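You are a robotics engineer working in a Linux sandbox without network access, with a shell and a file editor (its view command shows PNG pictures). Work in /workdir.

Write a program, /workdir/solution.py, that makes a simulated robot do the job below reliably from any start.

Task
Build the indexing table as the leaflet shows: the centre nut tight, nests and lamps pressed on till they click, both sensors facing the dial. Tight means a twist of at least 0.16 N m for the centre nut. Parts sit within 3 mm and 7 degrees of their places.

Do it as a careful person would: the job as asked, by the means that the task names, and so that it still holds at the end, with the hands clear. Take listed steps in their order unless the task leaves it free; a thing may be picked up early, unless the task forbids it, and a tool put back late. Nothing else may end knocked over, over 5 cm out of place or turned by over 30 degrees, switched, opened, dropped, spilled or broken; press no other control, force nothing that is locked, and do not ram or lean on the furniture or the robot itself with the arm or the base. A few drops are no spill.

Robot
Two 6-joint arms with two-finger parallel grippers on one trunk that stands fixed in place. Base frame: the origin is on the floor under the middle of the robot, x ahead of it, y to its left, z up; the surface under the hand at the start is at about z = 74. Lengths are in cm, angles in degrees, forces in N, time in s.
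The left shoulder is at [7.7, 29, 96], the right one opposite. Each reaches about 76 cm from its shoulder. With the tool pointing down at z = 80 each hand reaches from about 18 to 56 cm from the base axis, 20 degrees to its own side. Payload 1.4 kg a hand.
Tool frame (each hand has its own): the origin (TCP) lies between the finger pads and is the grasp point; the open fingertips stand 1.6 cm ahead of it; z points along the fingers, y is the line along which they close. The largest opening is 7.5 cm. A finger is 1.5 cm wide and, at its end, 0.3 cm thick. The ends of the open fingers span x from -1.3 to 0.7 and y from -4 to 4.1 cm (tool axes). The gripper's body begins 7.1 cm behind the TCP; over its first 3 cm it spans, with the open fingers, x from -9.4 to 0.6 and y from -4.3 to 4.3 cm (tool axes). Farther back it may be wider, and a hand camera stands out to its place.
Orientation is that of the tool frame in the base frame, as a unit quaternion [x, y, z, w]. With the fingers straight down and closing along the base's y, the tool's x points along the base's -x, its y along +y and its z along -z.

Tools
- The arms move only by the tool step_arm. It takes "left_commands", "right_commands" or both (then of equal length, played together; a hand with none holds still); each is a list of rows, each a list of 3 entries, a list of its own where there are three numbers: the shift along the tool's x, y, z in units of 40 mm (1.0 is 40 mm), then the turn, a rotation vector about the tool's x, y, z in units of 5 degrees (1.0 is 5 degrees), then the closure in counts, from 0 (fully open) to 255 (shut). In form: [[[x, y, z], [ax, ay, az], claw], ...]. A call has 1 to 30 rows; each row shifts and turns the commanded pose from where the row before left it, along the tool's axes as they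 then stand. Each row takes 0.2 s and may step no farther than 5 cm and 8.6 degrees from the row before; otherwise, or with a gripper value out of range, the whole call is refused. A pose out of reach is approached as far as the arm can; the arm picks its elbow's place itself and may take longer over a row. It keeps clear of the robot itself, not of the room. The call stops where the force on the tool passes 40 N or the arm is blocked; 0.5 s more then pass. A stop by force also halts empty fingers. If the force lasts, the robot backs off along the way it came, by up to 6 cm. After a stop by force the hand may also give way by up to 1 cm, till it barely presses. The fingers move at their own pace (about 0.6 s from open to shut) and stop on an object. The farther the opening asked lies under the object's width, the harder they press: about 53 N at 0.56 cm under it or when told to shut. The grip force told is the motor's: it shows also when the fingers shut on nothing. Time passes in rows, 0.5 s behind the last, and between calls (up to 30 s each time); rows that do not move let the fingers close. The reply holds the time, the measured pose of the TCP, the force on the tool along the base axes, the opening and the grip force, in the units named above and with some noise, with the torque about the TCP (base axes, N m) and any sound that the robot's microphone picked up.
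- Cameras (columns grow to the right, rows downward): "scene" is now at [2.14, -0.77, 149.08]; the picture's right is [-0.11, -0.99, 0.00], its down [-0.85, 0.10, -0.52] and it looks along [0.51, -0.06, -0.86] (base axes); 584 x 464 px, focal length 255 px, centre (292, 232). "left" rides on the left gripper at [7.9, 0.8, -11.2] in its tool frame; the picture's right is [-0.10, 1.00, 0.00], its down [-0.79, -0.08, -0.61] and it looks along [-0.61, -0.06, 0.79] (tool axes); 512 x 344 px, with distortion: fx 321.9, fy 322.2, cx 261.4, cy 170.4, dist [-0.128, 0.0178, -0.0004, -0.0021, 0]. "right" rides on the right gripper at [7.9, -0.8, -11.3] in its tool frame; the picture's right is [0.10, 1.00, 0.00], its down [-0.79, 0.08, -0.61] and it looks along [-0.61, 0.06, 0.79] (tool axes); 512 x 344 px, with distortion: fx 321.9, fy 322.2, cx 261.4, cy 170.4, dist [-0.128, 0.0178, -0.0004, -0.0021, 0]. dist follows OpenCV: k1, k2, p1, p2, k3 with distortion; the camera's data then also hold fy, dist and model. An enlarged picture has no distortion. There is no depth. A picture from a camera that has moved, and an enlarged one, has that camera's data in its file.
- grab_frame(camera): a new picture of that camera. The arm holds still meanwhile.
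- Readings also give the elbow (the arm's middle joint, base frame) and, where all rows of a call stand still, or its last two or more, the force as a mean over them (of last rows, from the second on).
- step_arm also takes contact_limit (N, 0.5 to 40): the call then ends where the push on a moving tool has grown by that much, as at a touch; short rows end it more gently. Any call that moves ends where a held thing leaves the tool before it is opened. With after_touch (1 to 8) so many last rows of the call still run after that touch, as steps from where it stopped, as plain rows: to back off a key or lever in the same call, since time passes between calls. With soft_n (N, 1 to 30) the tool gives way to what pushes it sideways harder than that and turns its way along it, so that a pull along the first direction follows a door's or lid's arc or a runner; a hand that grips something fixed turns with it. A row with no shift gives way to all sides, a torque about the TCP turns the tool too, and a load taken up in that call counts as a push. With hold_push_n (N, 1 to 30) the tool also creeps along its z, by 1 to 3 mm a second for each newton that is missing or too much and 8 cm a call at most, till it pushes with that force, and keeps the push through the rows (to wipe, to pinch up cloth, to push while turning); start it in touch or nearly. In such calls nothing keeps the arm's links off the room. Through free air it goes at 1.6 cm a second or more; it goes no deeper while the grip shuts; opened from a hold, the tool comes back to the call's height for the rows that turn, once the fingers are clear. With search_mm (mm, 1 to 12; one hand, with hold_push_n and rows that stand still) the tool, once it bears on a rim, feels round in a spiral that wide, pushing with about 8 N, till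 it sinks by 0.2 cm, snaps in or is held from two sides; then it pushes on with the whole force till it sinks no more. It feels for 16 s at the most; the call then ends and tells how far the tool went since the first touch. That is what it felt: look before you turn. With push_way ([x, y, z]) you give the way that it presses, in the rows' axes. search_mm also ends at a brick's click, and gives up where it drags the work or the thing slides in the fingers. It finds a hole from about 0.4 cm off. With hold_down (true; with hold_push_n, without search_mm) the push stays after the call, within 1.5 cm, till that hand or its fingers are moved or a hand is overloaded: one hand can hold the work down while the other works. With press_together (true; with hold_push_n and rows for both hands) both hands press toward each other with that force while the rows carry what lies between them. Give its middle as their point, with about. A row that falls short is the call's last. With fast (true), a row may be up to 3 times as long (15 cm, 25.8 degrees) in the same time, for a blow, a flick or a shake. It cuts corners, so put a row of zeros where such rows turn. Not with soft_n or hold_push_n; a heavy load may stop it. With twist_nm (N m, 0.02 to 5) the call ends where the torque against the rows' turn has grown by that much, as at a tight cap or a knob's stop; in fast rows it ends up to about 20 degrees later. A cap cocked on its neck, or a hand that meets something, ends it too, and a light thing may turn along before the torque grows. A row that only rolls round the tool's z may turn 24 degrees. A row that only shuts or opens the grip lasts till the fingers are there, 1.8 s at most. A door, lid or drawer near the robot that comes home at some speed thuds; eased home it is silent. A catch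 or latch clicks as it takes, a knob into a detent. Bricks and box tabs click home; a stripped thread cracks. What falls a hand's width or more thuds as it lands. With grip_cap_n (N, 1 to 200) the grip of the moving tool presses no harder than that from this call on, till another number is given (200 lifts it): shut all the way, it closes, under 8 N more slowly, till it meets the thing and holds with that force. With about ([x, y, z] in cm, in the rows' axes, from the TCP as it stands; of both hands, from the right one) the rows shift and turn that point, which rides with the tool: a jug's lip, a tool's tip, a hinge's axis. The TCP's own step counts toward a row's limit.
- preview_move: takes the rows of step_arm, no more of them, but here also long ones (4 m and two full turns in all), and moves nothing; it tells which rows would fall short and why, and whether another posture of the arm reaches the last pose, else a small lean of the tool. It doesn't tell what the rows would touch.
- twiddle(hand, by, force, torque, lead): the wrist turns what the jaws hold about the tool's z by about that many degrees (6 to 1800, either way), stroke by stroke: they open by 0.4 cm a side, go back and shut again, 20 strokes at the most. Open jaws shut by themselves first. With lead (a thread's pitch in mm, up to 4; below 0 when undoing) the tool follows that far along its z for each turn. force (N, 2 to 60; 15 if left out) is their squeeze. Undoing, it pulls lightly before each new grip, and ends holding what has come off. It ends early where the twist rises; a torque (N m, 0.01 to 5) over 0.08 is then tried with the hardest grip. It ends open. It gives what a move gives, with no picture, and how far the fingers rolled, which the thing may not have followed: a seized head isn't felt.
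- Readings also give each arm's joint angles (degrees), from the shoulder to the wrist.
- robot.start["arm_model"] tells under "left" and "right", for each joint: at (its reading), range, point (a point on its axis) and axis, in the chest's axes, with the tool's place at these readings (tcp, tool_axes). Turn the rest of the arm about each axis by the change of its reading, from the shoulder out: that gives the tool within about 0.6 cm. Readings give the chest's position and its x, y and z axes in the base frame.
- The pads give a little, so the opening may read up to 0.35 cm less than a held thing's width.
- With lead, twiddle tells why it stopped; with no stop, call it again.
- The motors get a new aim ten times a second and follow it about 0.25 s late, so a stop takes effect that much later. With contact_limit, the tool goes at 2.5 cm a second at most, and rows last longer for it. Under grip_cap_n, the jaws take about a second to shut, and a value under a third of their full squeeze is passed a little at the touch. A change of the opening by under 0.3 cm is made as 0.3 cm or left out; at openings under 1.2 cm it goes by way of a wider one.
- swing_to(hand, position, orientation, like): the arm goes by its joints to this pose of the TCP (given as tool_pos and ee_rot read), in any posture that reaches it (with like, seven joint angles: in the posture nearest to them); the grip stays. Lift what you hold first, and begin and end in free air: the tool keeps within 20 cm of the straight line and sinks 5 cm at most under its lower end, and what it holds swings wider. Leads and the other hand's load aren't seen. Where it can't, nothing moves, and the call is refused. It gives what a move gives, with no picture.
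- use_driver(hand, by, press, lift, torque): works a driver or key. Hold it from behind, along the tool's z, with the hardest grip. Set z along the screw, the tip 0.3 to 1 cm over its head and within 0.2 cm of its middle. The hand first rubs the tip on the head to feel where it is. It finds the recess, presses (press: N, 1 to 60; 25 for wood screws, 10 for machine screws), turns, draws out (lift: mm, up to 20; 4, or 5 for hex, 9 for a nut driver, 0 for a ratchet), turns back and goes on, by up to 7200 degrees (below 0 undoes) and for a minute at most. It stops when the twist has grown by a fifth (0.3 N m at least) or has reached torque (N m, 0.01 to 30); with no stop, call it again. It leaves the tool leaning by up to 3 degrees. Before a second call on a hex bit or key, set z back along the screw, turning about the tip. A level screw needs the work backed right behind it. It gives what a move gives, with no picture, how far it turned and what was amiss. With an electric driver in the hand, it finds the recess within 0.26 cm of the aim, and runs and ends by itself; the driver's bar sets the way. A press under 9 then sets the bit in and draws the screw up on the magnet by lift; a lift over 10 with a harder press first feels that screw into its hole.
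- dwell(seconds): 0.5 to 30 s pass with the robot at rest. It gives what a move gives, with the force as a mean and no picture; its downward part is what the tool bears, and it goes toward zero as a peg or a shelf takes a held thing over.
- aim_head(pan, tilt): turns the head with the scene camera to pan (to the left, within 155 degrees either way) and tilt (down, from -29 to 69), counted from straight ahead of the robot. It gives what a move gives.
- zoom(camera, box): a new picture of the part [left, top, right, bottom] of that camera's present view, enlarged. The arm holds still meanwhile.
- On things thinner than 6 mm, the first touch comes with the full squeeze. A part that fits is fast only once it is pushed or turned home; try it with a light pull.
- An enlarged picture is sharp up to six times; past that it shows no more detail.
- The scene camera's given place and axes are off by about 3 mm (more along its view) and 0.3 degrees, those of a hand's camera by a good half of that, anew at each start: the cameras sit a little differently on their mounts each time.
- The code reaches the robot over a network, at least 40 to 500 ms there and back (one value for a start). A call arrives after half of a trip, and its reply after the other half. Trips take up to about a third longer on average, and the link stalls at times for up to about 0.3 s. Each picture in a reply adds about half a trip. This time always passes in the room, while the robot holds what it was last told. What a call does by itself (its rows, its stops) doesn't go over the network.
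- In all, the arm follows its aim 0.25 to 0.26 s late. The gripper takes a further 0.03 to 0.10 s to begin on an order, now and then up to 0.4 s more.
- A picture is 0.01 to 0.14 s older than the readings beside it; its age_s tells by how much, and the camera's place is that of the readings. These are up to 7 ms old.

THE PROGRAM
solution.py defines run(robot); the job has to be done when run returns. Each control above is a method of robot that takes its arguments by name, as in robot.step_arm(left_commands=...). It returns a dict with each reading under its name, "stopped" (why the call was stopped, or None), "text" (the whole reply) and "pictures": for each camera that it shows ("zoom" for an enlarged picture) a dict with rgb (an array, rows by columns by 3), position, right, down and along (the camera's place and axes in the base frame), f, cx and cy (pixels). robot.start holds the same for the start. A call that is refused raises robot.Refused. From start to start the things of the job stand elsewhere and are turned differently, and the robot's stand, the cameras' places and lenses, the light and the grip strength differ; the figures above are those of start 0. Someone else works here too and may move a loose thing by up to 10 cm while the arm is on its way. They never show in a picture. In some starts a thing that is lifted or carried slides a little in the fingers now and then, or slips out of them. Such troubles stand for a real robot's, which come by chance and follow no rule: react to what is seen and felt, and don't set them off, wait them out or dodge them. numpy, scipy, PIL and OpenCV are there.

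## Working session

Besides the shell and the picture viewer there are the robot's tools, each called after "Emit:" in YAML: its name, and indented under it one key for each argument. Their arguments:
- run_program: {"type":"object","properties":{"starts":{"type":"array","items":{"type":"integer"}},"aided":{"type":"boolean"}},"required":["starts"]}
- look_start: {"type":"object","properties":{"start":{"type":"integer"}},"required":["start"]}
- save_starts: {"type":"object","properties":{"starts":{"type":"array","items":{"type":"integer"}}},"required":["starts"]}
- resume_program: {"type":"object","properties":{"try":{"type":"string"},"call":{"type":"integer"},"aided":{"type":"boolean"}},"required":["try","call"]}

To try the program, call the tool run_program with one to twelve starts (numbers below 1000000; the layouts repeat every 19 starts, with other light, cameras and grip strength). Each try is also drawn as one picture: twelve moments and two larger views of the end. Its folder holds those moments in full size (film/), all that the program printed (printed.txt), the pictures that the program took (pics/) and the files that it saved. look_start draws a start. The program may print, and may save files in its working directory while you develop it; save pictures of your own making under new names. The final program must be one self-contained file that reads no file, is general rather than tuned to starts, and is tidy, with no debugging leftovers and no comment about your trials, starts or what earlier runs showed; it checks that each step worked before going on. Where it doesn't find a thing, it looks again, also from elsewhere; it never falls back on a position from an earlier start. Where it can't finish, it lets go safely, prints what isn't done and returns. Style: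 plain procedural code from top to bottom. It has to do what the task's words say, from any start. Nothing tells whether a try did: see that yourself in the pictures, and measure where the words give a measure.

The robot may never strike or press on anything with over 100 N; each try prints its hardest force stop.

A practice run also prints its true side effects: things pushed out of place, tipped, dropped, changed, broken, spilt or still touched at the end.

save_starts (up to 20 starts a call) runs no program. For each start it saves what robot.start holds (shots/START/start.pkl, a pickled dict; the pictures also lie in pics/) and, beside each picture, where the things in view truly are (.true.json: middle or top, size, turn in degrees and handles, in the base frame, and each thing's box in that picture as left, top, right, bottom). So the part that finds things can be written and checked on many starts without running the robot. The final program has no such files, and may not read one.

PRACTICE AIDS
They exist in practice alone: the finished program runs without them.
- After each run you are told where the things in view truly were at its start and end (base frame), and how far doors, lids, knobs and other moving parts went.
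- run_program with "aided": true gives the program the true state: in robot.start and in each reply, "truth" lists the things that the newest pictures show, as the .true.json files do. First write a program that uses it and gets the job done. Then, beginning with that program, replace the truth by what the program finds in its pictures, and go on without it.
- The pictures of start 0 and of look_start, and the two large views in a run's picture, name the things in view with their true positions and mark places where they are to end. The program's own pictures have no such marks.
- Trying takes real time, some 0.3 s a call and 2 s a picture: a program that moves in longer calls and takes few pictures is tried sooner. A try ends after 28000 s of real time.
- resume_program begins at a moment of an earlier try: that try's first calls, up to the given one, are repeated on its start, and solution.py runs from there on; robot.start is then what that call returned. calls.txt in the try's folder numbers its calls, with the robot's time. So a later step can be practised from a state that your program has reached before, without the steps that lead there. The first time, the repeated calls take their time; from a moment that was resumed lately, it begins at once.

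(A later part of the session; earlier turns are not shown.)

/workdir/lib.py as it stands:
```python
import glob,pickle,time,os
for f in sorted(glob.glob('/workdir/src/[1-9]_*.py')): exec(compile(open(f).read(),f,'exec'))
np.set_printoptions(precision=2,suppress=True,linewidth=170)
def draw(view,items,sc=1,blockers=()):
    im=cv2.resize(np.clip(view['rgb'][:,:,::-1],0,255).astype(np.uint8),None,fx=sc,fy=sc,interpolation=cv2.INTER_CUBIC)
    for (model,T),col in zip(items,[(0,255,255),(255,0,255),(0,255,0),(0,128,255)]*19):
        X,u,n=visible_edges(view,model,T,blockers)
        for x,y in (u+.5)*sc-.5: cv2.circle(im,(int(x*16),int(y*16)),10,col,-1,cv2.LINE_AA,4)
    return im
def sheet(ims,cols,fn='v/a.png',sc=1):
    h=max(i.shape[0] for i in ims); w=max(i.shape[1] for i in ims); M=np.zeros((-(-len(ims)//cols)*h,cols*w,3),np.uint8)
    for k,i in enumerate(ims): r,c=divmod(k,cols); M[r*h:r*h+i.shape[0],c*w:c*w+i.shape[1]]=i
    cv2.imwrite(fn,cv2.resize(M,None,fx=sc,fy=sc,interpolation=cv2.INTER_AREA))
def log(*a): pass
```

```bash
cd /workdir && cat src/8_moves.py
```

```text
# ---------------------------------------------------------------- looking round

def find_fixtures(job):
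    """Finds the base plate, the leaflet and the bench; the plate also shows how the head camera is off."""
    for pan in (0, 20, -20):
        take_readings(job, job.robot.aim_head(pan=pan, tilt=58))
        wide, close = bench_pictures(job)
        found = find_base(close)
        if found["share"] > 0.3:
            break
    require(found["share"] > 0.3, "the base plate is not in sight")
    job.base = flat(*found["pose"][:2, 3], PLATE_Z, yaw_of(found["pose"]))
    wide["pose"] = job.head = job.base @ inv(found["pose"]) @ close["pose"]
    job.leaflet = find_leaflet(wide, job.base)["pose"]
    job.bench = find_bench(wide, job.base)


def survey(job):
    """Sees with the head camera which parts are still where they were, and gives its finds of the others."""
    view = dict(bench_pictures(job)[1], pose=job.head)
    for step in reversed(done_steps(job)):
        if step.rise < 2 and not step.fasten and all(other.on != step.name for other in done_steps(job)):
            found = fit(view, KINDS[step.kind].model, step.part.pose, (0.15, 0.15, 0.05, 0.5, 0.5, 3),
                        fixed_solids(job, step.part))
            log('  still', step.name, found["share"], found["count"])
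            if found["count"] > 40 and found["share"] < 0.66:
                step.part.pose, step.part = None, None
    for part in loose_parts(job):
        if in_sight(job, view, part):
            find = locate_at(view, part.kind, part.pose, fixed_solids(job, part), part.astray)
            part.pose = find.pose if find.score > 0.35 else None
    log('  missing', [p.kind for p in missing_parts(job)] if len(missing_parts(job)) < 9 else 'many'); sought = missing_parts(job)
    finds = find_parts(job, view)
    log('SURVEY', [(p.kind, None if p.pose is None else p.pose[:3, 3], p.astray) for p in sought if len(sought) < 9 or p.pose is None or p.astray]); keep_survey(job, view)
    return finds


def look_from(job, arm, point, turn, tilt, distance):
    """A picture of a point from a hand that is turned aside so far and tilted at least so much."""
    x, y, _ = point - shoulder(arm.hand)
    R = tool_turn(np.degrees(np.arctan2(y, x)) + turn, tilt + np.arange(0, 30, 5))
    poses = frame(point - R @ (distance * np.array([-0.42, 0, 0.9]) + arm.mount[:3, 3]), R)
    poses[:, 2, 3] = np.maximum(poses[:, 2, 3], PLATE_Z + 13)
    travel(job, arm, poses[(strain(arm, poses) + 0.1 * np.arange(len(poses))).argmin()])
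    return hand_view(job, arm)


def calibrate_on_base(job, arm):
    """Looks at the base plate from several sides and fits the arm's errors."""
    for side in ((0, 0, 32), (-55, 5, 29), (-20, 25, 27), (20, 0, 25), (55, 15, 27)):
        view = look_from(job, arm, apply(job.base, (1.5, -2, 0)), *side)
        if not arm.sightings:
            on_plate = silhouette(view, BASE[:1], job.base) > 0
            arm.gain = arm.gain * 146 / np.median(view["rgb"][on_plate], 0)
            view = hand_view(job, arm)
        blockers = in_the_way(arm) + solids_of(job.parts)
        guesses = [job.base @ flat(yaw=yaw) for yaw in range(-8, 9, 2)]
        pose, _ = search(view, BASE, guesses, 4, blockers, pixels_per_cm=4)
        found = fit(view, BASE, pose, (2, 2, 2, 5, 5, 5), blockers, (14, 10, 7, 5, 3, 2))
        if found["share"] > 0.45:
            note_sighting(arm, found)
            calibrate(job, arm)
    log('CAL', arm.hand, len(arm.sightings), arm.errors)
    require(len(arm.sightings) >= 3, "the hand's camera doesn't see the base plate")


def search_by_hand(job, arm):
    """Looks for missing parts behind the table, on it and beside it, from where the head can't look."""
    side, arm.asked_gap = SIDES[arm.hand], OPENING
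    for x, y, turn in ((17, 2 * side, -35), (0, 0, -20), (-5, 0, 45), (10, 35 * side, 0)):
        if missing_parts(job):
            view = look_from(job, arm, apply(job.base, (x, y, 0)), turn * side, -5, 30)
            find_parts(job, view, in_the_way(arm))
            log('  by hand', arm.hand, x, y, [p.kind for p in missing_parts(job)]); keep_survey(job, view)


def look_round(job):
    """Finds the parts. Where the next one shows nowhere clearly, the best hint of it is to be looked at."""
    if job.base is None:
        find_fixtures(job)
    hints = survey(job)
    for arm in job.arms.values():
        if len(arm.sightings) < 3:
            calibrate_on_base(job, arm)
        search_by_hand(job, arm)
        park(job, arm)
    step = next_step(job)
    if step and not loose_parts(job, step.kind):
        accept(job, [find for find in hints if find.kind == step.kind], 0.1)
        log('HINT', [(p.pose[:3, 3], lean_of(p.pose)) for p in loose_parts(job, step.kind)])


def close_view(job, arm, kind, pose, spare):
    middle, size = extent(KINDS[kind].model)
    return hand_view(job, arm, apply(pose, middle), size + spare)


def right_way_round(view, name, pose, blockers):
    """Of a part's pose and those that look alike, the one that the picture bears out best."""
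    kind = KINDS[name]
    if not len(kind.alike) or (name == "post" and lean_of(pose) < 40):
        return pose
    poses, scores = [pose, *(pose @ other for other in kind.alike)], []
    for guess in poses:
        found = fit(view, kind.model, guess, (0.15, 0.15, 0.15, 1, 1, 1), blockers, (6, 3))
        marks = fit(view, kind.marks, found["pose"], (0.05, 0.05, 0.05, 0.1, 0.1, 0.1), blockers, (3, 2))
        scores.append(found["share"] + search(view, kind.model, [found["pose"]], 0.08, blockers, 14)[1]
                      + (marks["share"] - 0.5 if marks["count"] else 0))
    log('  alike', scores[0], np.sort(scores)[::-1][:3])
    return poses[np.argmax(scores)] if max(scores) > scores[0] + (0.15 if kind.marks else 0.05) else pose


def seen_near(view, name, given, radius, blockers, may_lean):
    """The pose that a close view gives to a part within radius of a given one, and a score."""
    kind, pose = KINDS[name], given
    spread = (0.6, 0.6, 0.5, *[6 if may_lean else 0.3] * 2, 5 if kind.turn else 0.01)
    for slide, yaws, pixels_per_cm in ((radius, range(-42, 43, 6), 8), (0.25, range(-12, 13, 3), 14)):
        pivot = middle_of(name, pose)
        guesses = [pivot @ flat(yaw=yaw) @ inv(pivot) @ pose for yaw in (yaws if kind.turn or may_lean else [0])]
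        best, score = search(view, kind.model, guesses, slide, blockers, pixels_per_cm, level=False)
        fits = [fit(view, kind.model, start, spread, blockers, (12, 8, 5, 3)) for start in (pose, best)]
        found = fits[0] if fits[0]["share"] > fits[1]["share"] + 0.1 else fits[1]
        pose = found["pose"] @ flat(yaw=0 if kind.turn else -step_to(given, found["pose"])[5])
    return pose, score + found["share"]


def look_at(job, arm, part, given, first=False):
    """Where the hand's camera sees a resting part. A first look also sees which way round it lies."""
    model, radius = KINDS[part.kind].model, 1.8 if first else 0.6
    view = close_view(job, arm, part.kind, given, radius)
    blockers = in_the_way(arm) + scenery(job, part)
    if len(visible_edges(view, model, given, blockers)[0]) < 25:
        return given
    pose, score = seen_near(view, part.kind, given, radius, blockers, (first and part.astray) or lean_of(given) > 8)
    if first and part.astray:
        guesses = ways_to_rest(part.kind, middle_of(part.kind, given)[:3, 3])
        for guess, _ in ranked(view, model, guesses, radius, blockers, level=False)[:3]:
            other = seen_near(view, part.kind, guess, 0.6, blockers, True)
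            log('  anyhow', score, other[1], lean_of(pose), lean_of(other[0]))
            pose, score = other if other[1] > score + 0.15 else (pose, score)
    log('  look', part.kind, score, step_to(part.pose, pose))
    if score < 1.05 or count_near(part.kind, pose, [step.part for step in done_steps(job)], 1.5):
        part.pose = None
    require(part.pose is not None, "it isn't where it was")
    return right_way_round(view, part.kind, pose, blockers) if first else pose


def note_pose(part, pose):
    part.astray = part.astray or lean_of(pose) > 20
    part.pose = pose if part.astray else flat(*pose[:2, 3], BENCH_Z, yaw_of(pose))


# ---------------------------------------------------------------- taking parts

def held_pose(arm):
    return tool_pose(arm) @ arm.hold


def holding_at(arm, place, height=0.0):
    """The tool's pose that has the held part so high over a place."""
    return raised(place, height) @ inv(arm.hold)


def squeezed(kind, hold):
    """The pose in the tool that the flat jaws give to a part: between them, and square to them."""
    across, middle = hold[1, :3], flat(z=KINDS[kind].height / 2)
    square = across * (np.abs(across) == np.abs(across).max() if KINDS[kind].flats else [1, 1, 0])
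    hold = hold @ middle @ frame(R=Rotation.align_vectors([across], [square])[0].as_matrix())
    return flat(y=-hold[1, 3]) @ hold @ inv(middle)


def close_on(job, arm, part, pose, grip, force):
    """Brings the open jaws round a resting part, by sight, and shuts them on it; gives its pose."""
    width = KINDS[part.kind].width
    for _ in range(3):
        creep(job, arm, pose @ grip)
        pose = look_at(job, arm, part, pose)
        miss = apply(tool_pose(arm), PAD) - apply(pose @ grip, PAD)
        log('  grip miss', miss)
        if (norm(miss[:2]) < 0.3 and abs(miss[2]) < 0.2) or miss[2] > 1.2:
            break
    require(norm(miss) < 0.7, "the jaws don't get round it")
    set_gap(job, arm, 0, grip_cap_n=force)
    log('  gap', arm.gap)
    require(0.7 * width < arm.gap < width + 0.6, "the jaws missed it")
    arm.load, arm.hold = part, squeezed(part.kind, inv(tool_pose(arm)) @ pose)
    part.pose, part.astray = None, True
    return pose


def pick_up(job, arm, part, grip):
    """Looks at a part from above and grips it, unless it lies so that another grip has to be chosen."""
    kind, planned = KINDS[part.kind], part.pose
    above = apply(planned, kind.corners)[:, 2].max() + 2.6 - apply(planned @ grip, PAD)[2]
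    arm.asked_gap = kind.width * (np.abs(grip[:3, 1]).sum() if kind.flats else 1) + JAW_PLAY
    travel(job, arm, raised(planned @ grip, max(HOVER, above)))
    stay(job, arm)
    pose = look_at(job, arm, part, planned, first=True)
    note_pose(part, pose)
    change = step_to(planned, part.pose)
    if norm(change[:3]) > 1.2 or norm(change[3:]) > 10 or np.isinf(strain(arm, [part.pose @ grip])[0]):
        log('  REPLAN', change)
        return
    move(job, arm, raised(pose @ grip, 1.5))
    pose = look_at(job, arm, part, pose)
    creep(job, arm, raised(pose @ grip, 1.0))
    short = norm(apply(grip, PAD)[:2])
    close_on(job, arm, part, pose, grip, LIGHT_GRIP if short > 0.5 else FIRM_GRIP)


def check_hold(job, arm):
    """Sees that the part is still in the fingers, and measures it anew where it has slid."""
    kind, guess = KINDS[arm.load.kind], held_pose(arm)
    if arm.gap < 0.6 * kind.width:
        arm.load = None
    require(arm.load is not None, "it slipped out of the fingers")
    view = close_view(job, arm, arm.load.kind, guess, 0.8)
    blockers = placed(fingers_at(arm.gap), tool_pose(arm)) + scenery(job)
    pivot = middle_of(arm.load.kind, guess) @ flat(yaw=yaw_of(tool_pose(arm) @ flat(yaw=90)) - 90)
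    spin = 3 if kind.turn and not kind.flats else 0.1
    firm = fit_about(view, kind.model, guess, pivot, (0.05, 0.05, 0.05, 0.2, 0.5, spin), blockers)
    best, best_score, starts = firm["pose"], firm["share"] + 0.1, [guess]
    if firm["share"] < 0.7:
        guesses = [raised(pivot, -drop) @ frame(R=rot("y", lean) @ rot("z", yaw)) @ inv(pivot) @ guess
                   for drop in (0, 0.4, 0.8, 1.2) for lean in (0, -8, 8, -16, 16)
                   for yaw in ((0, -6, 6, -12, 12) if spin > 1 else (0,))]
        starts += [tool_pose(arm) @ squeezed(arm.load.kind, inv(tool_pose(arm)) @ start)
                   for start, _ in ranked(view, kind.model, guesses, 0.4, blockers, 12, level=False)[:5]]
    for start in starts:
        slid = fit_about(view, kind.model, start, pivot, (0.5, 0.1, 0.5, 0.3, 5, spin), blockers, (10, 6, 4, 3))
        shown = min(1, slid["count"] / max(firm["count"], 1))
        score = slid["share"] * shown ** 0.5 - 0.006 * norm(step_to(guess, slid["pose"])[3:])
        if score > best_score:
            best, best_score = slid["pose"], score
    log('  hold', firm["share"], firm["count"], step_to(pivot, best @ inv(guess) @ pivot), best_score, 'SLID' if best is not firm["pose"] else '')
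    arm.hold = inv(tool_pose(arm)) @ best


def open_jaws(job, arm):
    """Takes the strain off a part that stands, and opens the jaws round it."""
    part = arm.load
    part.pose, arm.load = held_pose(arm), None
    play(job, arm, paced(arm, [arm.motors + arm.droop], 1.0))
    set_gap(job, arm, KINDS[part.kind].width + JAW_PLAY)


def let_go(job, arm):
    open_jaws(job, arm)
    move(job, arm, raised(tool_pose(arm), HOVER))


# ---------------------------------------------------------------- putting parts on

# Where to aim at each try: off by so much in x and y, and turned by so much.
TRIES = [(0, 0, 0), (0, 0, 0), (0, 0, 0), (0.14, 0, 1.5), (-0.07, 0.12, -1.5), (-0.07, -0.12, 0),
         (-0.22, 0, 3), (0.11, -0.19, -3), (0.11, 0.19, 0), (0, 0, 0), (0.3, 0, -5), (0, 0.3, 5),
         (-0.3, 0, 0), (0, -0.3, 0)]


def see_seat(job, arm, step):
    """A step's seat as this arm sees it now: by the base plate first, then by what it sits on."""
    view, shift = hand_view(job, arm), np.eye(4)
    built = placed(BASE, job.base) + solids_of(other.part for other in done_steps(job))
    found = fit_about(view, built, np.eye(4), job.base, (0.2, 0.2, 0.2, 0.3, 0.3, 0.3), in_the_way(arm))
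    found["pose"] = found["pose"] @ job.base
    if found["share"] > 0.4:
        before = camera_pose(arm)
        note_sighting(arm, found)
        calibrate(job, arm)
        view["pose"] = camera_pose(arm)
        shift = view["pose"] @ inv(before) @ found["pose"] @ inv(job.base)
    carrier = job.steps.get(step.on)
    while carrier and carrier.on and not KINDS[carrier.kind].turn:
        carrier = job.steps[carrier.on]
    if carrier is None or not KINDS[carrier.kind].turn:
        return shift @ seat_of(job, step)
    riders = [other.part for other in done_steps(job) if rides_on(job, other, carrier)]
    found = fit_about(view, solids_of(riders), shift, shift @ carrier.part.pose, (0.06, 0.06, 0.04, 0.15, 0.15, 2),
                      in_the_way(arm) + placed(scenery(job, *riders), shift))
    log('  carrier', carrier.name, found["step"], found["share"], found["count"], 'yaw', carrier.yaw + found["step"][5])
    if found["share"] < 0.4:
        return shift @ seat_of(job, step)
    seat = found["pose"] @ seat_of(job, step)
    carrier.yaw = np.clip(carrier.yaw + found["step"][5], -6, 6)
    restack(job)
    return seat


def height_over(arm, place):
    return held_pose(arm)[2, 3] - place[2, 3]


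def sink(job, arm, place, top, bottom):
    """Lowers the held part past the height top, bit by bit while it goes; tells how high it stops."""
    goal = top - 0.6
    while True:
        lower(job, arm, holding_at(arm, place, goal), 3.5)
        height = height_over(arm, place)
        log('  sink', goal, step_to(place, held_pose(arm)))
        if goal <= bottom or height > goal + 0.3:
            return height
        goal = max(height - 1.0, bottom)


def wiggle(job, arm, place, height):
    """Turns a part that has caught on its shaft to and fro, under a light push."""
    yaws = (1.5, 3, 4.5, 1.5, -1.5, -3, -4.5, -2, 1, 0)
    play(job, arm, leading(arm, [holding_at(arm, place @ flat(yaw=yaw), height - 0.3) for yaw in yaws], 3.5))


def holds_fast(job, arm):
    """Tries with a light pull whether the held part is fastened."""
    pose = held_pose(arm)
    lower(job, arm, holding_at(arm, pose, 0.4), -5)
    lifted = height_over(arm, pose)
    lower(job, arm, holding_at(arm, pose), 1)
    log('  pull', lifted)
    return lifted < 0.75


def click_home(job, arm):
    """Presses harder and harder until the part clicks, and eases off again; tells whether it did."""
    joints = arm.motors
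    for push in (18, 23, 28, 33, 38):
        if not arm.load.clicked:
            play(job, arm, paced(arm, [joints + bearing(arm, joints, push)], 0.6))
            log('  press', push, arm.load.clicked, job.robot.last[arm.hand + '_wrist_force'])
    stay(job, arm, joints)
    log('  click', arm.load.clicked, arm.hand)
    require(arm.load.clicked or not holds_fast(job, arm), "it is stuck without a click")
    return arm.load.clicked


def feel_on(job, arm, step, turn):
    """Carries the held part to its seat and tries round about until it goes on; gives the seat as seen."""
    seat, height, entered = seat_of(job, step), step.rise, False
    travel(job, arm, holding_at(arm, seat @ turn, step.rise + 1.6))
    for count, (x, y, yaw) in enumerate(TRIES):
        if count % 3 == 0 or entered:
            hover = holding_at(arm, seat @ turn, min(step.rise, height + 1) + 1.0)
            settle(job, arm, hover, learning=0 if count else 0.3)
            check_hold(job, arm)
            seat = see_seat(job, arm, step)
        place = seat @ flat(x, y, 0, yaw) @ turn
        settle(job, arm, holding_at(arm, place, min(step.rise, height + 0.3) + 0.6))
        log('  hover', count, step_to(seat @ turn, held_pose(arm)))
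        height = sink(job, arm, place, min(step.rise, height + 0.3), step.rest - 0.2)
        if step.rest + 0.3 < height < step.rise - 0.9:
            wiggle(job, arm, place, height)
            log('  wiggled', height, height_over(arm, place))
            height = sink(job, arm, place, height_over(arm, place), step.rest - 0.2)
        entered = height < step.rest + (0.1 if step.fasten == "screw" else 0.2) + 0.015 * count
        if entered and (step.fasten != "click" or click_home(job, arm)):
            log('  HOME', step.name, count, step_to(seat @ turn, held_pose(arm)))
            return seat
    raise RuntimeError("it doesn't go on")


def stroke(job, arm, place, grip, end, drop=0.0, push=0.0, **options):
    """Takes a grip round an upright axis to the turn end; gives how far that was clockwise, and any stop."""
    def still_to_go():
        return yaw_of(inv(place @ flat(yaw=end)) @ tool_pose(arm) @ inv(grip))

    angle = still_to_go()
    poses = [place @ flat(0, 0, -share * drop, end + (1 - share) * angle) @ grip for share in np.linspace(0, 1, 40)[1:]]
    stopped = play(job, arm, paced(arm, leading(arm, poses, push), 4.0), **options)["stopped"]
    return angle - still_to_go(), stopped


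def turn_nut(job, arm, seat, turns, push):
    """One stroke down the thread under a light grip, which ends where the twist rises."""
    place, drop = frame(held_pose(arm)[:3, 3], seat[:3, :3]), THREAD_PITCH * (turns[0] - turns[1]) / 360
    return stroke(job, arm, place, inv(arm.hold), turns[1], drop, push, twist_nm=0.28, grip_cap_n=LIGHT_GRIP)


def tighten(job, arm):
    """Turns the nut on in small steps; tells whether the twist shows it to be tight."""
    start, twists = held_pose(arm), []
    for turned in range(3, 46, 3):
        reply = play(job, arm, leading(arm, [holding_at(arm, start @ flat(yaw=-turned))] * 3))
        twists.append(reply[arm.hand + "_torque"][2])
        log('  tighten', turned, reply[arm.hand + "_torque"])
        if twists[-1] > 0.45:
            return True
    return np.median(twists[-7:]) > 0.3


def screw_down(job, arm, seat, turns):
    """Runs the caught nut down its thread, gripping it anew for each stroke, and tightens it."""
    nut, grip = arm.load, inv(arm.hold)
    grip[:3, 3] -= np.r_[apply(grip, PAD)[:2], apply(grip, FINGERS[1]["corners"])[:, 2].min() - KINDS["nut"].tips[0]]
    seen, left, firm = held_pose(arm), min(height_over(arm, seat), THREAD_LENGTH), False
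    for _ in range(50):
        place = frame(seen[:3, 3], seat[:3, :3])
        open_jaws(job, arm)
        stroke(job, arm, place, grip, turns[0])
        seen = close_on(job, arm, nut, place @ flat(yaw=turns[0]), grip, FIRM_GRIP if firm else LIGHT_GRIP)
        if firm and tighten(job, arm):
            return
        turned, stopped = (0, None) if firm else turn_nut(job, arm, seat, turns, 0)
        left -= THREAD_PITCH * turned / 360
        firm = not firm and (bool(stopped) or left < 0)
        log('  stroke', turned, left, step_to(seat, seen)[:3], firm)
    raise RuntimeError("the nut doesn't get tight")


def longest_stroke(job, arm, seat):
    """The two turns of the held nut between which the hand moves most freely."""
    turns = np.arange(0, 360, 10)
    costs = turn_costs(job, arm, seat, turns, 0)
    options = [(maximum_filter1d(costs, 2 * half + 1, mode="wrap") - 0.25 * half, half) for half in range(3, 8)]
    costs, half = min(options, key=lambda option: option[0].min())
    require(np.isfinite(costs.min()), "the hand can't turn the nut")
    return turns[costs.argmin()] + 10 * half, turns[costs.argmin()] - 10 * half


def best_turn(job, arm, place, rise):
    """The turn at which the held part is best set at a place."""
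    turns = turns_of(arm.load.kind)
    costs = turn_costs(job, arm, place, turns, rise)
    log('  turn cost', costs.min())
    require(np.isfinite(costs.min()), "the hand can't set it there with this grip")
    return turns[costs.argmin()]


def centre_dial(job, arm, step):
    """Turns the dial, by the last part that goes on it, to the middle of its play."""
    dial = job.steps["dial"]
    to_come = [other.name for other in job.steps.values() if other.part is None and rides_on(job, other, dial)]
    for _ in range(3 if to_come == [step.name] else 0):
        see_seat(job, arm, step)
        turned = yaw_of(inv(job.base) @ dial.part.pose)
        log('  dial turned', turned)
        if abs(turned) < 0.7:
            return
        settle(job, arm, job.base @ flat(yaw=-turned) @ inv(job.base) @ tool_pose(arm))
        dial.yaw -= turned / 2
        restack(job)


def check_seated(job, arm, step):
    """Sees that a part that has been let go sits on its seat; else it counts as loose again."""
    part, kind, seat = step.part, KINDS[step.kind], see_seat(job, arm, step)
    blockers = in_the_way(arm) + placed(scenery(job, part), seat @ inv(seat_of(job, step)))
    spread = (0.1, 0.1, 0.3, 1, 1, 3 if kind.turn else 0.01)
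    view = close_view(job, arm, step.kind, seat, 0.5)
    found = fit(view, kind.model, seat, spread, blockers, (12, 8, 5, 3, 2))
    seen = found["pose"] if step.fasten else right_way_round(view, step.kind, found["pose"], blockers)
    miss = step_to(seat, seen)
    log('  SEATED', step.name, miss, found["share"], found["count"])
    sits = found["count"] < 25 or (found["share"] > 0.6 and np.abs(miss[:3]).max() < 0.3 and norm(miss[3:]) < 6)
    if not sits and not part.clicked:
        step.part, part.pose = None, seen
    require(step.part, "it doesn't sit right")
    step.yaw = miss[5]
    restack(job)


def put_on(job, arm, step):
    """Sets the held part on its seat, unless it is caught there already, fastens it and lets go."""
    part, seat = arm.load, seat_of(job, step)
    turns = longest_stroke(job, arm, seat) if step.fasten == "screw" else [best_turn(job, arm, seat, step.rise)]
    caught = step.fasten and norm(step_to(seat, held_pose(arm))[:3]) < 1.5 and holds_fast(job, arm)
    if not caught:
        seat = feel_on(job, arm, step, flat(yaw=turns[0]))
    if step.fasten == "screw":
        if not caught:
            turn_nut(job, arm, seat, turns, 3)
            require(holds_fast(job, arm), "the nut hasn't caught the thread")
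        screw_down(job, arm, seat, turns)
    elif caught:
        settle(job, arm, holding_at(arm, flat(*held_pose(arm)[:3, 3], yaw_of(held_pose(arm)))))
        require(click_home(job, arm), "it doesn't click")
    centre_dial(job, arm, step)
    let_go(job, arm)
    step.part = part
    restack(job)
    check_seated(job, arm, step)


def put_down(job, arm, spot):
    """Sets the held part on the bench."""
    part = arm.load
    place = spot @ flat(yaw=best_turn(job, arm, spot, 0))
    travel(job, arm, holding_at(arm, place, 1.5))
    hold = arm.hold
    check_hold(job, arm)
    if np.isinf(turn_costs(job, arm, place, [0], 0)[0]):
        arm.hold = hold
    require(sink(job, arm, place, 0.6, -1.0) < 1.2, "something is in the way on the bench")
    let_go(job, arm)
    part.moves, part.astray = part.moves + 1, False
    note_pose(part, part.pose)
```

```bash
cd /workdir && cat lg.sh && grep -n "CARRY\|TROUBLE" runs/041_start225/log.txt | cut -c1-220 | head -40; ./lg.sh 041_start225 725 760 200
```

```text
#!/bin/bash
# lg.sh run_start from to [width]
awk -F'[][ ]' -v a=$2 -v b=$3 '$2>=a && $2<=b' runs/$1/log.txt | grep -v "   fit" | sed 's/array//g; s/  */ /g' | cut -c1-${4:-150}
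16:[50 57] CARRY red lamp -> (array([ 45., -39.]), 0) right tilt 61.5 short 0.9 cost 33.045 from [ 79.96 -26.74  74.  ] lean 0
57:[97 126] CARRY tall bush -> tall bush left tilt 30.0 short 0.0 cost 1.289 from [38.11 12.59 74.  ] lean 0
77:[115 155] TROUBLE tall bush it slipped out of the fingers (injected) 
81:[129 162] CARRY tall bush -> tall bush left tilt 20.0 short 0.0 cost 1.972 from [35.89 10.15 74.  ] lean 0
101:[145 191] TROUBLE tall bush it slipped out of the fingers (injected) 
105:[159 198] CARRY tall bush -> tall bush right tilt 35.0 short 0.0 cost 2.244 from [39.73  8.41 74.  ] lean 0
140:[192 254] CARRY short bush -> short bush right tilt 25.0 short 0.0 cost 1.219 from [ 39.74 -14.35  74.  ] lean 0
173:[227 298] CARRY crank -> crank right tilt 25.0 short 0.0 cost 0.804 from [ 60.3  -33.34  74.  ] lean 0
205:[264 343] CARRY star wheel -> star wheel left tilt 20.0 short 0.0 cost 0.395 from [38.68 32.17 74.  ] lean 0
239:[297 391] CARRY dial -> dial left tilt 20.0 short 0.0 cost 0.396 from [55.58 35.89 74.05] lean 0
275:[335 437] CARRY nut -> centre nut left tilt 25.0 short 0.0 cost 0.617 from [55.57 55.28 74.  ] lean 0
485:[586 798] CARRY nest -> nest for blue left tilt 0.0 short 0.0 cost 0.109 from [37.09 -0.98 74.  ] lean 0
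528:[623 854] CARRY nest -> (array([ 40., -16.]), 0) right tilt 20.0 short 0.0 cost 2.797 from [ 58.64 -19.64  74.  ] lean 0
557:[647 889] CARRY nest -> nest for green left tilt 25.0 short 0.0 cost 0.934 from [ 40.11 -16.07  74.  ] lean 0
605:[686 946] CARRY nest -> nest for yellow right tilt 35.0 short 0.0 cost 3.633 from [ 68.28 -17.6   74.  ] lean 0
648:[728 1006] CARRY nest -> (array([ 40., -16.]), 0) right tilt 57.0 short 0.6 cost 15.488 from [70.73 -0.68 74.  ] lean 0
671:[745 1034] TROUBLE nest for red the jaws missed it 
674:[759 1043] TROUBLE nest for red no hand gets at it 
677:[771 1058] TROUBLE nest for red no hand gets at it 
680:[783 1072] TROUBLE nest for red no hand gets at it 
683:[795 1086] TROUBLE nest for red no hand gets at it 
686:[807 1101] TROUBLE nest for red no hand gets at it 
689:[819 1117] TROUBLE nest for red no hand gets at it 
[727 1006] carrier dial [-0.01 -0.01 0.02 0.04 0.03 -0.22] 0.954 502 yaw -0.899
[728 1006] SEATED nest for yellow [-0.02 0.04 -0.02 -0.05 0. -0. ] 1.0 46
[728 1006] checkpoint nest_for_red call 728
[728 1006] CARRY nest -> (([ 40., -16.]), 0) right tilt 57.0 short 0.6 cost 15.488 from [70.73 -0.68 74. ] lean 0
[733 1022] look nest 1.997 [-0.11 -0.21 -0.49 -0.11 0.03 0. ]
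[733 1022] alike 1.988 [1.99 1.37]
[735 1023] look nest 2.003 [-0.03 -0.06 -0.49 -0.19 0.07 0. ]
[744 1031] look nest 1.903 [ 0.18 0.15 -0.43 -0.17 0.08 0. ]
[744 1031] grip miss [-0.22 -0.17 -0.06]
[745 1034] gap 0.0
[745 1034] TROUBLE nest for red the jaws missed it 
[759 1043] missing ['nest']
[759 1043] SURVEY [('nest', ([72.25, 0.42, 74. ]), False)]
[759 1043] TROUBLE nest for red no hand gets at it 
```

```bash
cd /workdir && for r in $(ls -d runs/*_start* | awk -F'_start' '{ if ($2 % 19 == 16) print $0 }'); do [ -f $r/log.txt ] && { echo == $r; grep "CARRY nest\|TROUBLE" $r/log.txt | cut -c1-200 | head -8; }; done 2>/dev/null | tail -70
```

```text
[452 731] CARRY nest -> nest for blue left tilt 15.0 short 0.0 cost 0.222 from [37.01 -7.3 ]
[482 789] CARRY nest -> [37.  0.] right tilt 20.0 short 0.0 cost 2.711 from [ 58.68 -19.46]
[501 830] CARRY nest -> nest for green left tilt 25.0 short 0.0 cost 0.816 from [37.    0.15]
[527 882] CARRY nest -> [37.  0.] right tilt 40.0 short 0.0 cost 3.895 from [ 68.33 -17.44]
[548 924] CARRY nest -> nest for yellow left tilt 25.0 short 0.0 cost 0.617 from [37.5   0.58]
[575 974] CARRY nest -> [37.  0.] right tilt 58.5 short 1.2 cost 24.684 from [70.82 -0.54]
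== runs/032_start35
[428 857] CARRY nest -> nest for blue left tilt 0.0 short 0.0 cost 0.086 from [35.74 -0.81]
[456 919] CARRY nest -> [35.  0.] right tilt 20.0 short 0.0 cost 2.717 from [ 57.18 -19.56]
[481 975] CARRY nest -> nest for green left tilt 25.0 short 0.0 cost 0.822 from [34.93  0.07]
[512 1041] CARRY nest -> [35.  0.] right tilt 40.0 short 0.0 cost 3.871 from [ 66.79 -17.54]
[540 1101] CARRY nest -> nest for yellow left tilt 25.0 short 0.0 cost 0.617 from [35.47  0.5 ]
[567 1159] CARRY nest -> [35.  0.] right tilt 57.0 short 1.2 cost 23.561 from [69.3  -0.64]
[588 1202] TROUBLE nest for red the jaws missed it
[601 1212] TROUBLE nest for red no hand gets at it
== runs/033_start16
[431 707] CARRY nest -> nest for blue left tilt 0.0 short 0.0 cost 0.131 from [37.2  -0.77 74.  ] lean 0
[466 780] CARRY nest -> (array([37.,  0.]), 0) right tilt 20.0 short 0.0 cost 2.719 from [ 58.71 -19.47  74.  ] lean 0
[491 832] CARRY nest -> nest for green left tilt 25.0 short 0.0 cost 0.824 from [36.93  0.05 74.  ] lean 0
[518 888] CARRY nest -> (array([37.,  0.]), 0) right tilt 40.0 short 0.0 cost 3.857 from [ 68.36 -17.45  74.  ] lean 0
[537 931] CARRY nest -> nest for yellow left tilt 25.0 short 0.0 cost 0.617 from [37.37  0.28 74.  ] lean 0
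[570 989] CARRY nest -> (array([37.,  0.]), 0) right tilt 58.5 short 0.3 cost 28.114 from [70.84 -0.54 74.  ] lean 0
[591 1050] TROUBLE nest for red the jaws missed it
[604 1059] TROUBLE nest for red no hand gets at it
== runs/033_start35
[49 85] CARRY nest -> (array([35.,  6.]), 0) right tilt 58.5 short 0.3 cost 28.15 from [69.3  -0.64 74.  ] lean 0
[67 144] TROUBLE tall bush the jaws missed it
[474 946] CARRY nest -> nest for blue left tilt 0.0 short 0.0 cost 0.093 from [35.74 -0.81 74.  ] lean 0
[507 1023] CARRY nest -> (array([35.,  0.]), 0) right tilt 20.0 short 0.0 cost 2.696 from [ 57.18 -19.56  74.  ] lean 0
[536 1090] CARRY nest -> nest for green left tilt 25.0 short 0.0 cost 0.801 from [34.96  0.1  74.  ] lean 0
[565 1156] CARRY nest -> (array([35.,  0.]), 0) right tilt 40.0 short 0.0 cost 3.872 from [ 66.8  -17.54  74.  ] lean 0
[588 1212] CARRY nest -> nest for yellow left tilt 25.0 short 0.0 cost 0.617 from [35.55  0.57 74.  ] lean 0
[616 1275] TROUBLE nest for red no hand gets at it
== runs/034_start16
== runs/035_start54
[68 124] TROUBLE tall bush it slipped out of the fingers
[133 254] TROUBLE short bush it slipped out of the fingers
[147 264] TROUBLE short bush no hand gets at it
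[159 294] TROUBLE short bush no hand gets at it
[171 314] TROUBLE short bush no hand gets at it
[183 335] TROUBLE short bush no hand gets at it
[195 355] TROUBLE short bush no hand gets at it
[207 374] TROUBLE short bush no hand gets at it
== runs/035_start73
[503 900] CARRY nest -> nest for blue left tilt 0.0 short 0.0 cost 0.111 from [36.58 -0.   74.  ] lean 0
[535 961] CARRY nest -> (array([36.,  1.]), 0) right tilt 20.0 short 0.0 cost 2.714 from [ 58.14 -18.59  74.  ] lean 0
[564 1015] CARRY nest -> nest for green left tilt 25.0 short 0.0 cost 0.818 from [35.95  1.01 74.  ] lean 0
[598 1077] CARRY nest -> (array([36.,  1.]), 0) right tilt 40.0 short 0.0 cost 3.866 from [ 67.78 -16.52  74.  ] lean 0
[628 1132] CARRY nest -> nest for yellow left tilt 25.0 short 0.0 cost 0.617 from [36.38  1.45 74.  ] lean 0
[658 1189] CARRY nest -> (array([36.,  1.]), 0) right tilt 57.0 short 0.9 cost 18.871 from [70.21  0.38 74.  ] lean 0
[687 1256] CARRY nest -> nest for red left tilt 5.0 short 0.0 cost 0.029 from [36.17  1.12 74.  ] lean 0
[1032 1868] TROUBLE red lamp it isn't where it was
== runs/038_start111
[500 838] CARRY nest -> nest for blue left tilt 0.0 short 0.0 cost 0.091 from [36.92 -0.52 74.  ] lean 0
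[532 894] CARRY nest -> (array([ 40., -16.]), 0) right tilt 20.0 short 0.0 cost 2.991 from [ 58.53 -19.1   74.  ] lean 0
[555 937] CARRY nest -> nest for green left tilt 30.0 short 0.0 cost 0.971 from [ 40.   -16.03  74.  ] lean 0
[598 1009] CARRY nest -> nest for yellow right tilt 37.5 short 0.0 cost 3.921 from [ 68.16 -17.02  74.  ] lean 0
[647 1088] CARRY nest -> (array([ 40., -16.]), 0) right tilt 57.0 short 0.9 cost 19.487 from [70.55 -0.1  74.  ] lean 0
[676 1147] CARRY nest -> nest for red right tilt 25.0 short 0.0 cost 0.665 from [ 40.85 -15.66  74.  ] lean 0
[1053 1753] TROUBLE left sensor it doesn't sit right 
[1103 1879] TROUBLE left sensor something is in the way on the bench 
== runs/041_start225
[115 155] TROUBLE tall bush it slipped out of the fingers (injected) 
[145 191] TROUBLE tall bush it slipped out of the fingers (injected) 
[586 798] CARRY nest -> nest for blue left tilt 0.0 short 0.0 cost 0.109 from [37.09 -0.98 74.  ] lean 0
[623 854] CARRY nest -> (array([ 40., -16.]), 0) right tilt 20.0 short 0.0 cost 2.797 from [ 58.64 -19.64  74.  ] lean 0
[647 889] CARRY nest -> nest for green left tilt 25.0 short 0.0 cost 0.934 from [ 40.11 -16.07  74.  ] lean 0
[686 946] CARRY nest -> nest for yellow right tilt 35.0 short 0.0 cost 3.633 from [ 68.28 -17.6   74.  ] lean 0
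[728 1006] CARRY nest -> (array([ 40., -16.]), 0) right tilt 57.0 short 0.6 cost 15.488 from [70.73 -0.68 74.  ] lean 0
[745 1034] TROUBLE nest for red the jaws missed it 
```

```bash
cd /workdir && cat pf.py && python3 pf.py runs/041_start225 3 0.6 733 735 744 ; grep -n "^7[34][0-9] " runs/041_start225/calls.txt | cut -c1-220; ls runs/041_start225 | head -40
```

```text
# pf.py run_dir cols scale calls... : last fit overlay of each call -> v/a.png
import cv2,re,sys
from lib import sheet
d=sys.argv[1]; ims=[]; LL=open(d+'/log.txt').readlines()
for c in sys.argv[4:]:
    L=[l for l in LL if re.match(r'\[%s .* fit '%c,l)]
    if L: ims.append(cv2.imread(d+'/f/%03d.jpg'%int(L[-1].split()[3])))
sheet(ims,int(sys.argv[2]),sc=float(sys.argv[3]))
730:730 1019.7 s step_arm
731:731 1020.9 s step_arm
732:732 1021.7 s swing_to
733:733 1021.8 s zoom
734:734 1023.2 s step_arm
735:735 1023.2 s zoom
736:736 1024.1 s swing_to
737:737 1025.3 s step_arm
738:738 1026.2 s step_arm
739:739 1027.0 s swing_to
740:740 1028.2 s step_arm
741:741 1029.1 s step_arm
742:742 1030.1 s step_arm
743:743 1031.0 s step_arm
744:744 1031.1 s zoom
745:745 1034.0 s step_arm
746:746 1034.0 s grab_frame
747:747 1034.8 s step_arm
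748:748 1035.8 s step_arm
749:749 1037.3 s step_arm
calls.txt
ck_centre_nut.pkl
ck_crank.pkl
ck_dial.pkl
ck_end.pkl
ck_nest_for_blue.pkl
ck_nest_for_green.pkl
ck_nest_for_red.pkl
ck_nest_for_yellow.pkl
ck_short_bush.pkl
ck_star_wheel.pkl
ck_tall_bush.pkl
f
film
film.png
log.txt
pics
printed.txt
s_end.jpg
s_trouble115.jpg
s_trouble145.jpg
s_trouble745.jpg
s_trouble759.jpg
s_trouble771.jpg
s_trouble783.jpg
s_trouble795.jpg
s_trouble807.jpg
s_trouble819.jpg
solution.py
survey129.jpg
survey129.pkl
survey129.png
survey159.jpg
survey159.pkl
survey159.png
survey25.jpg
survey25.pkl
survey25.png
survey759.jpg
survey759.pkl
```

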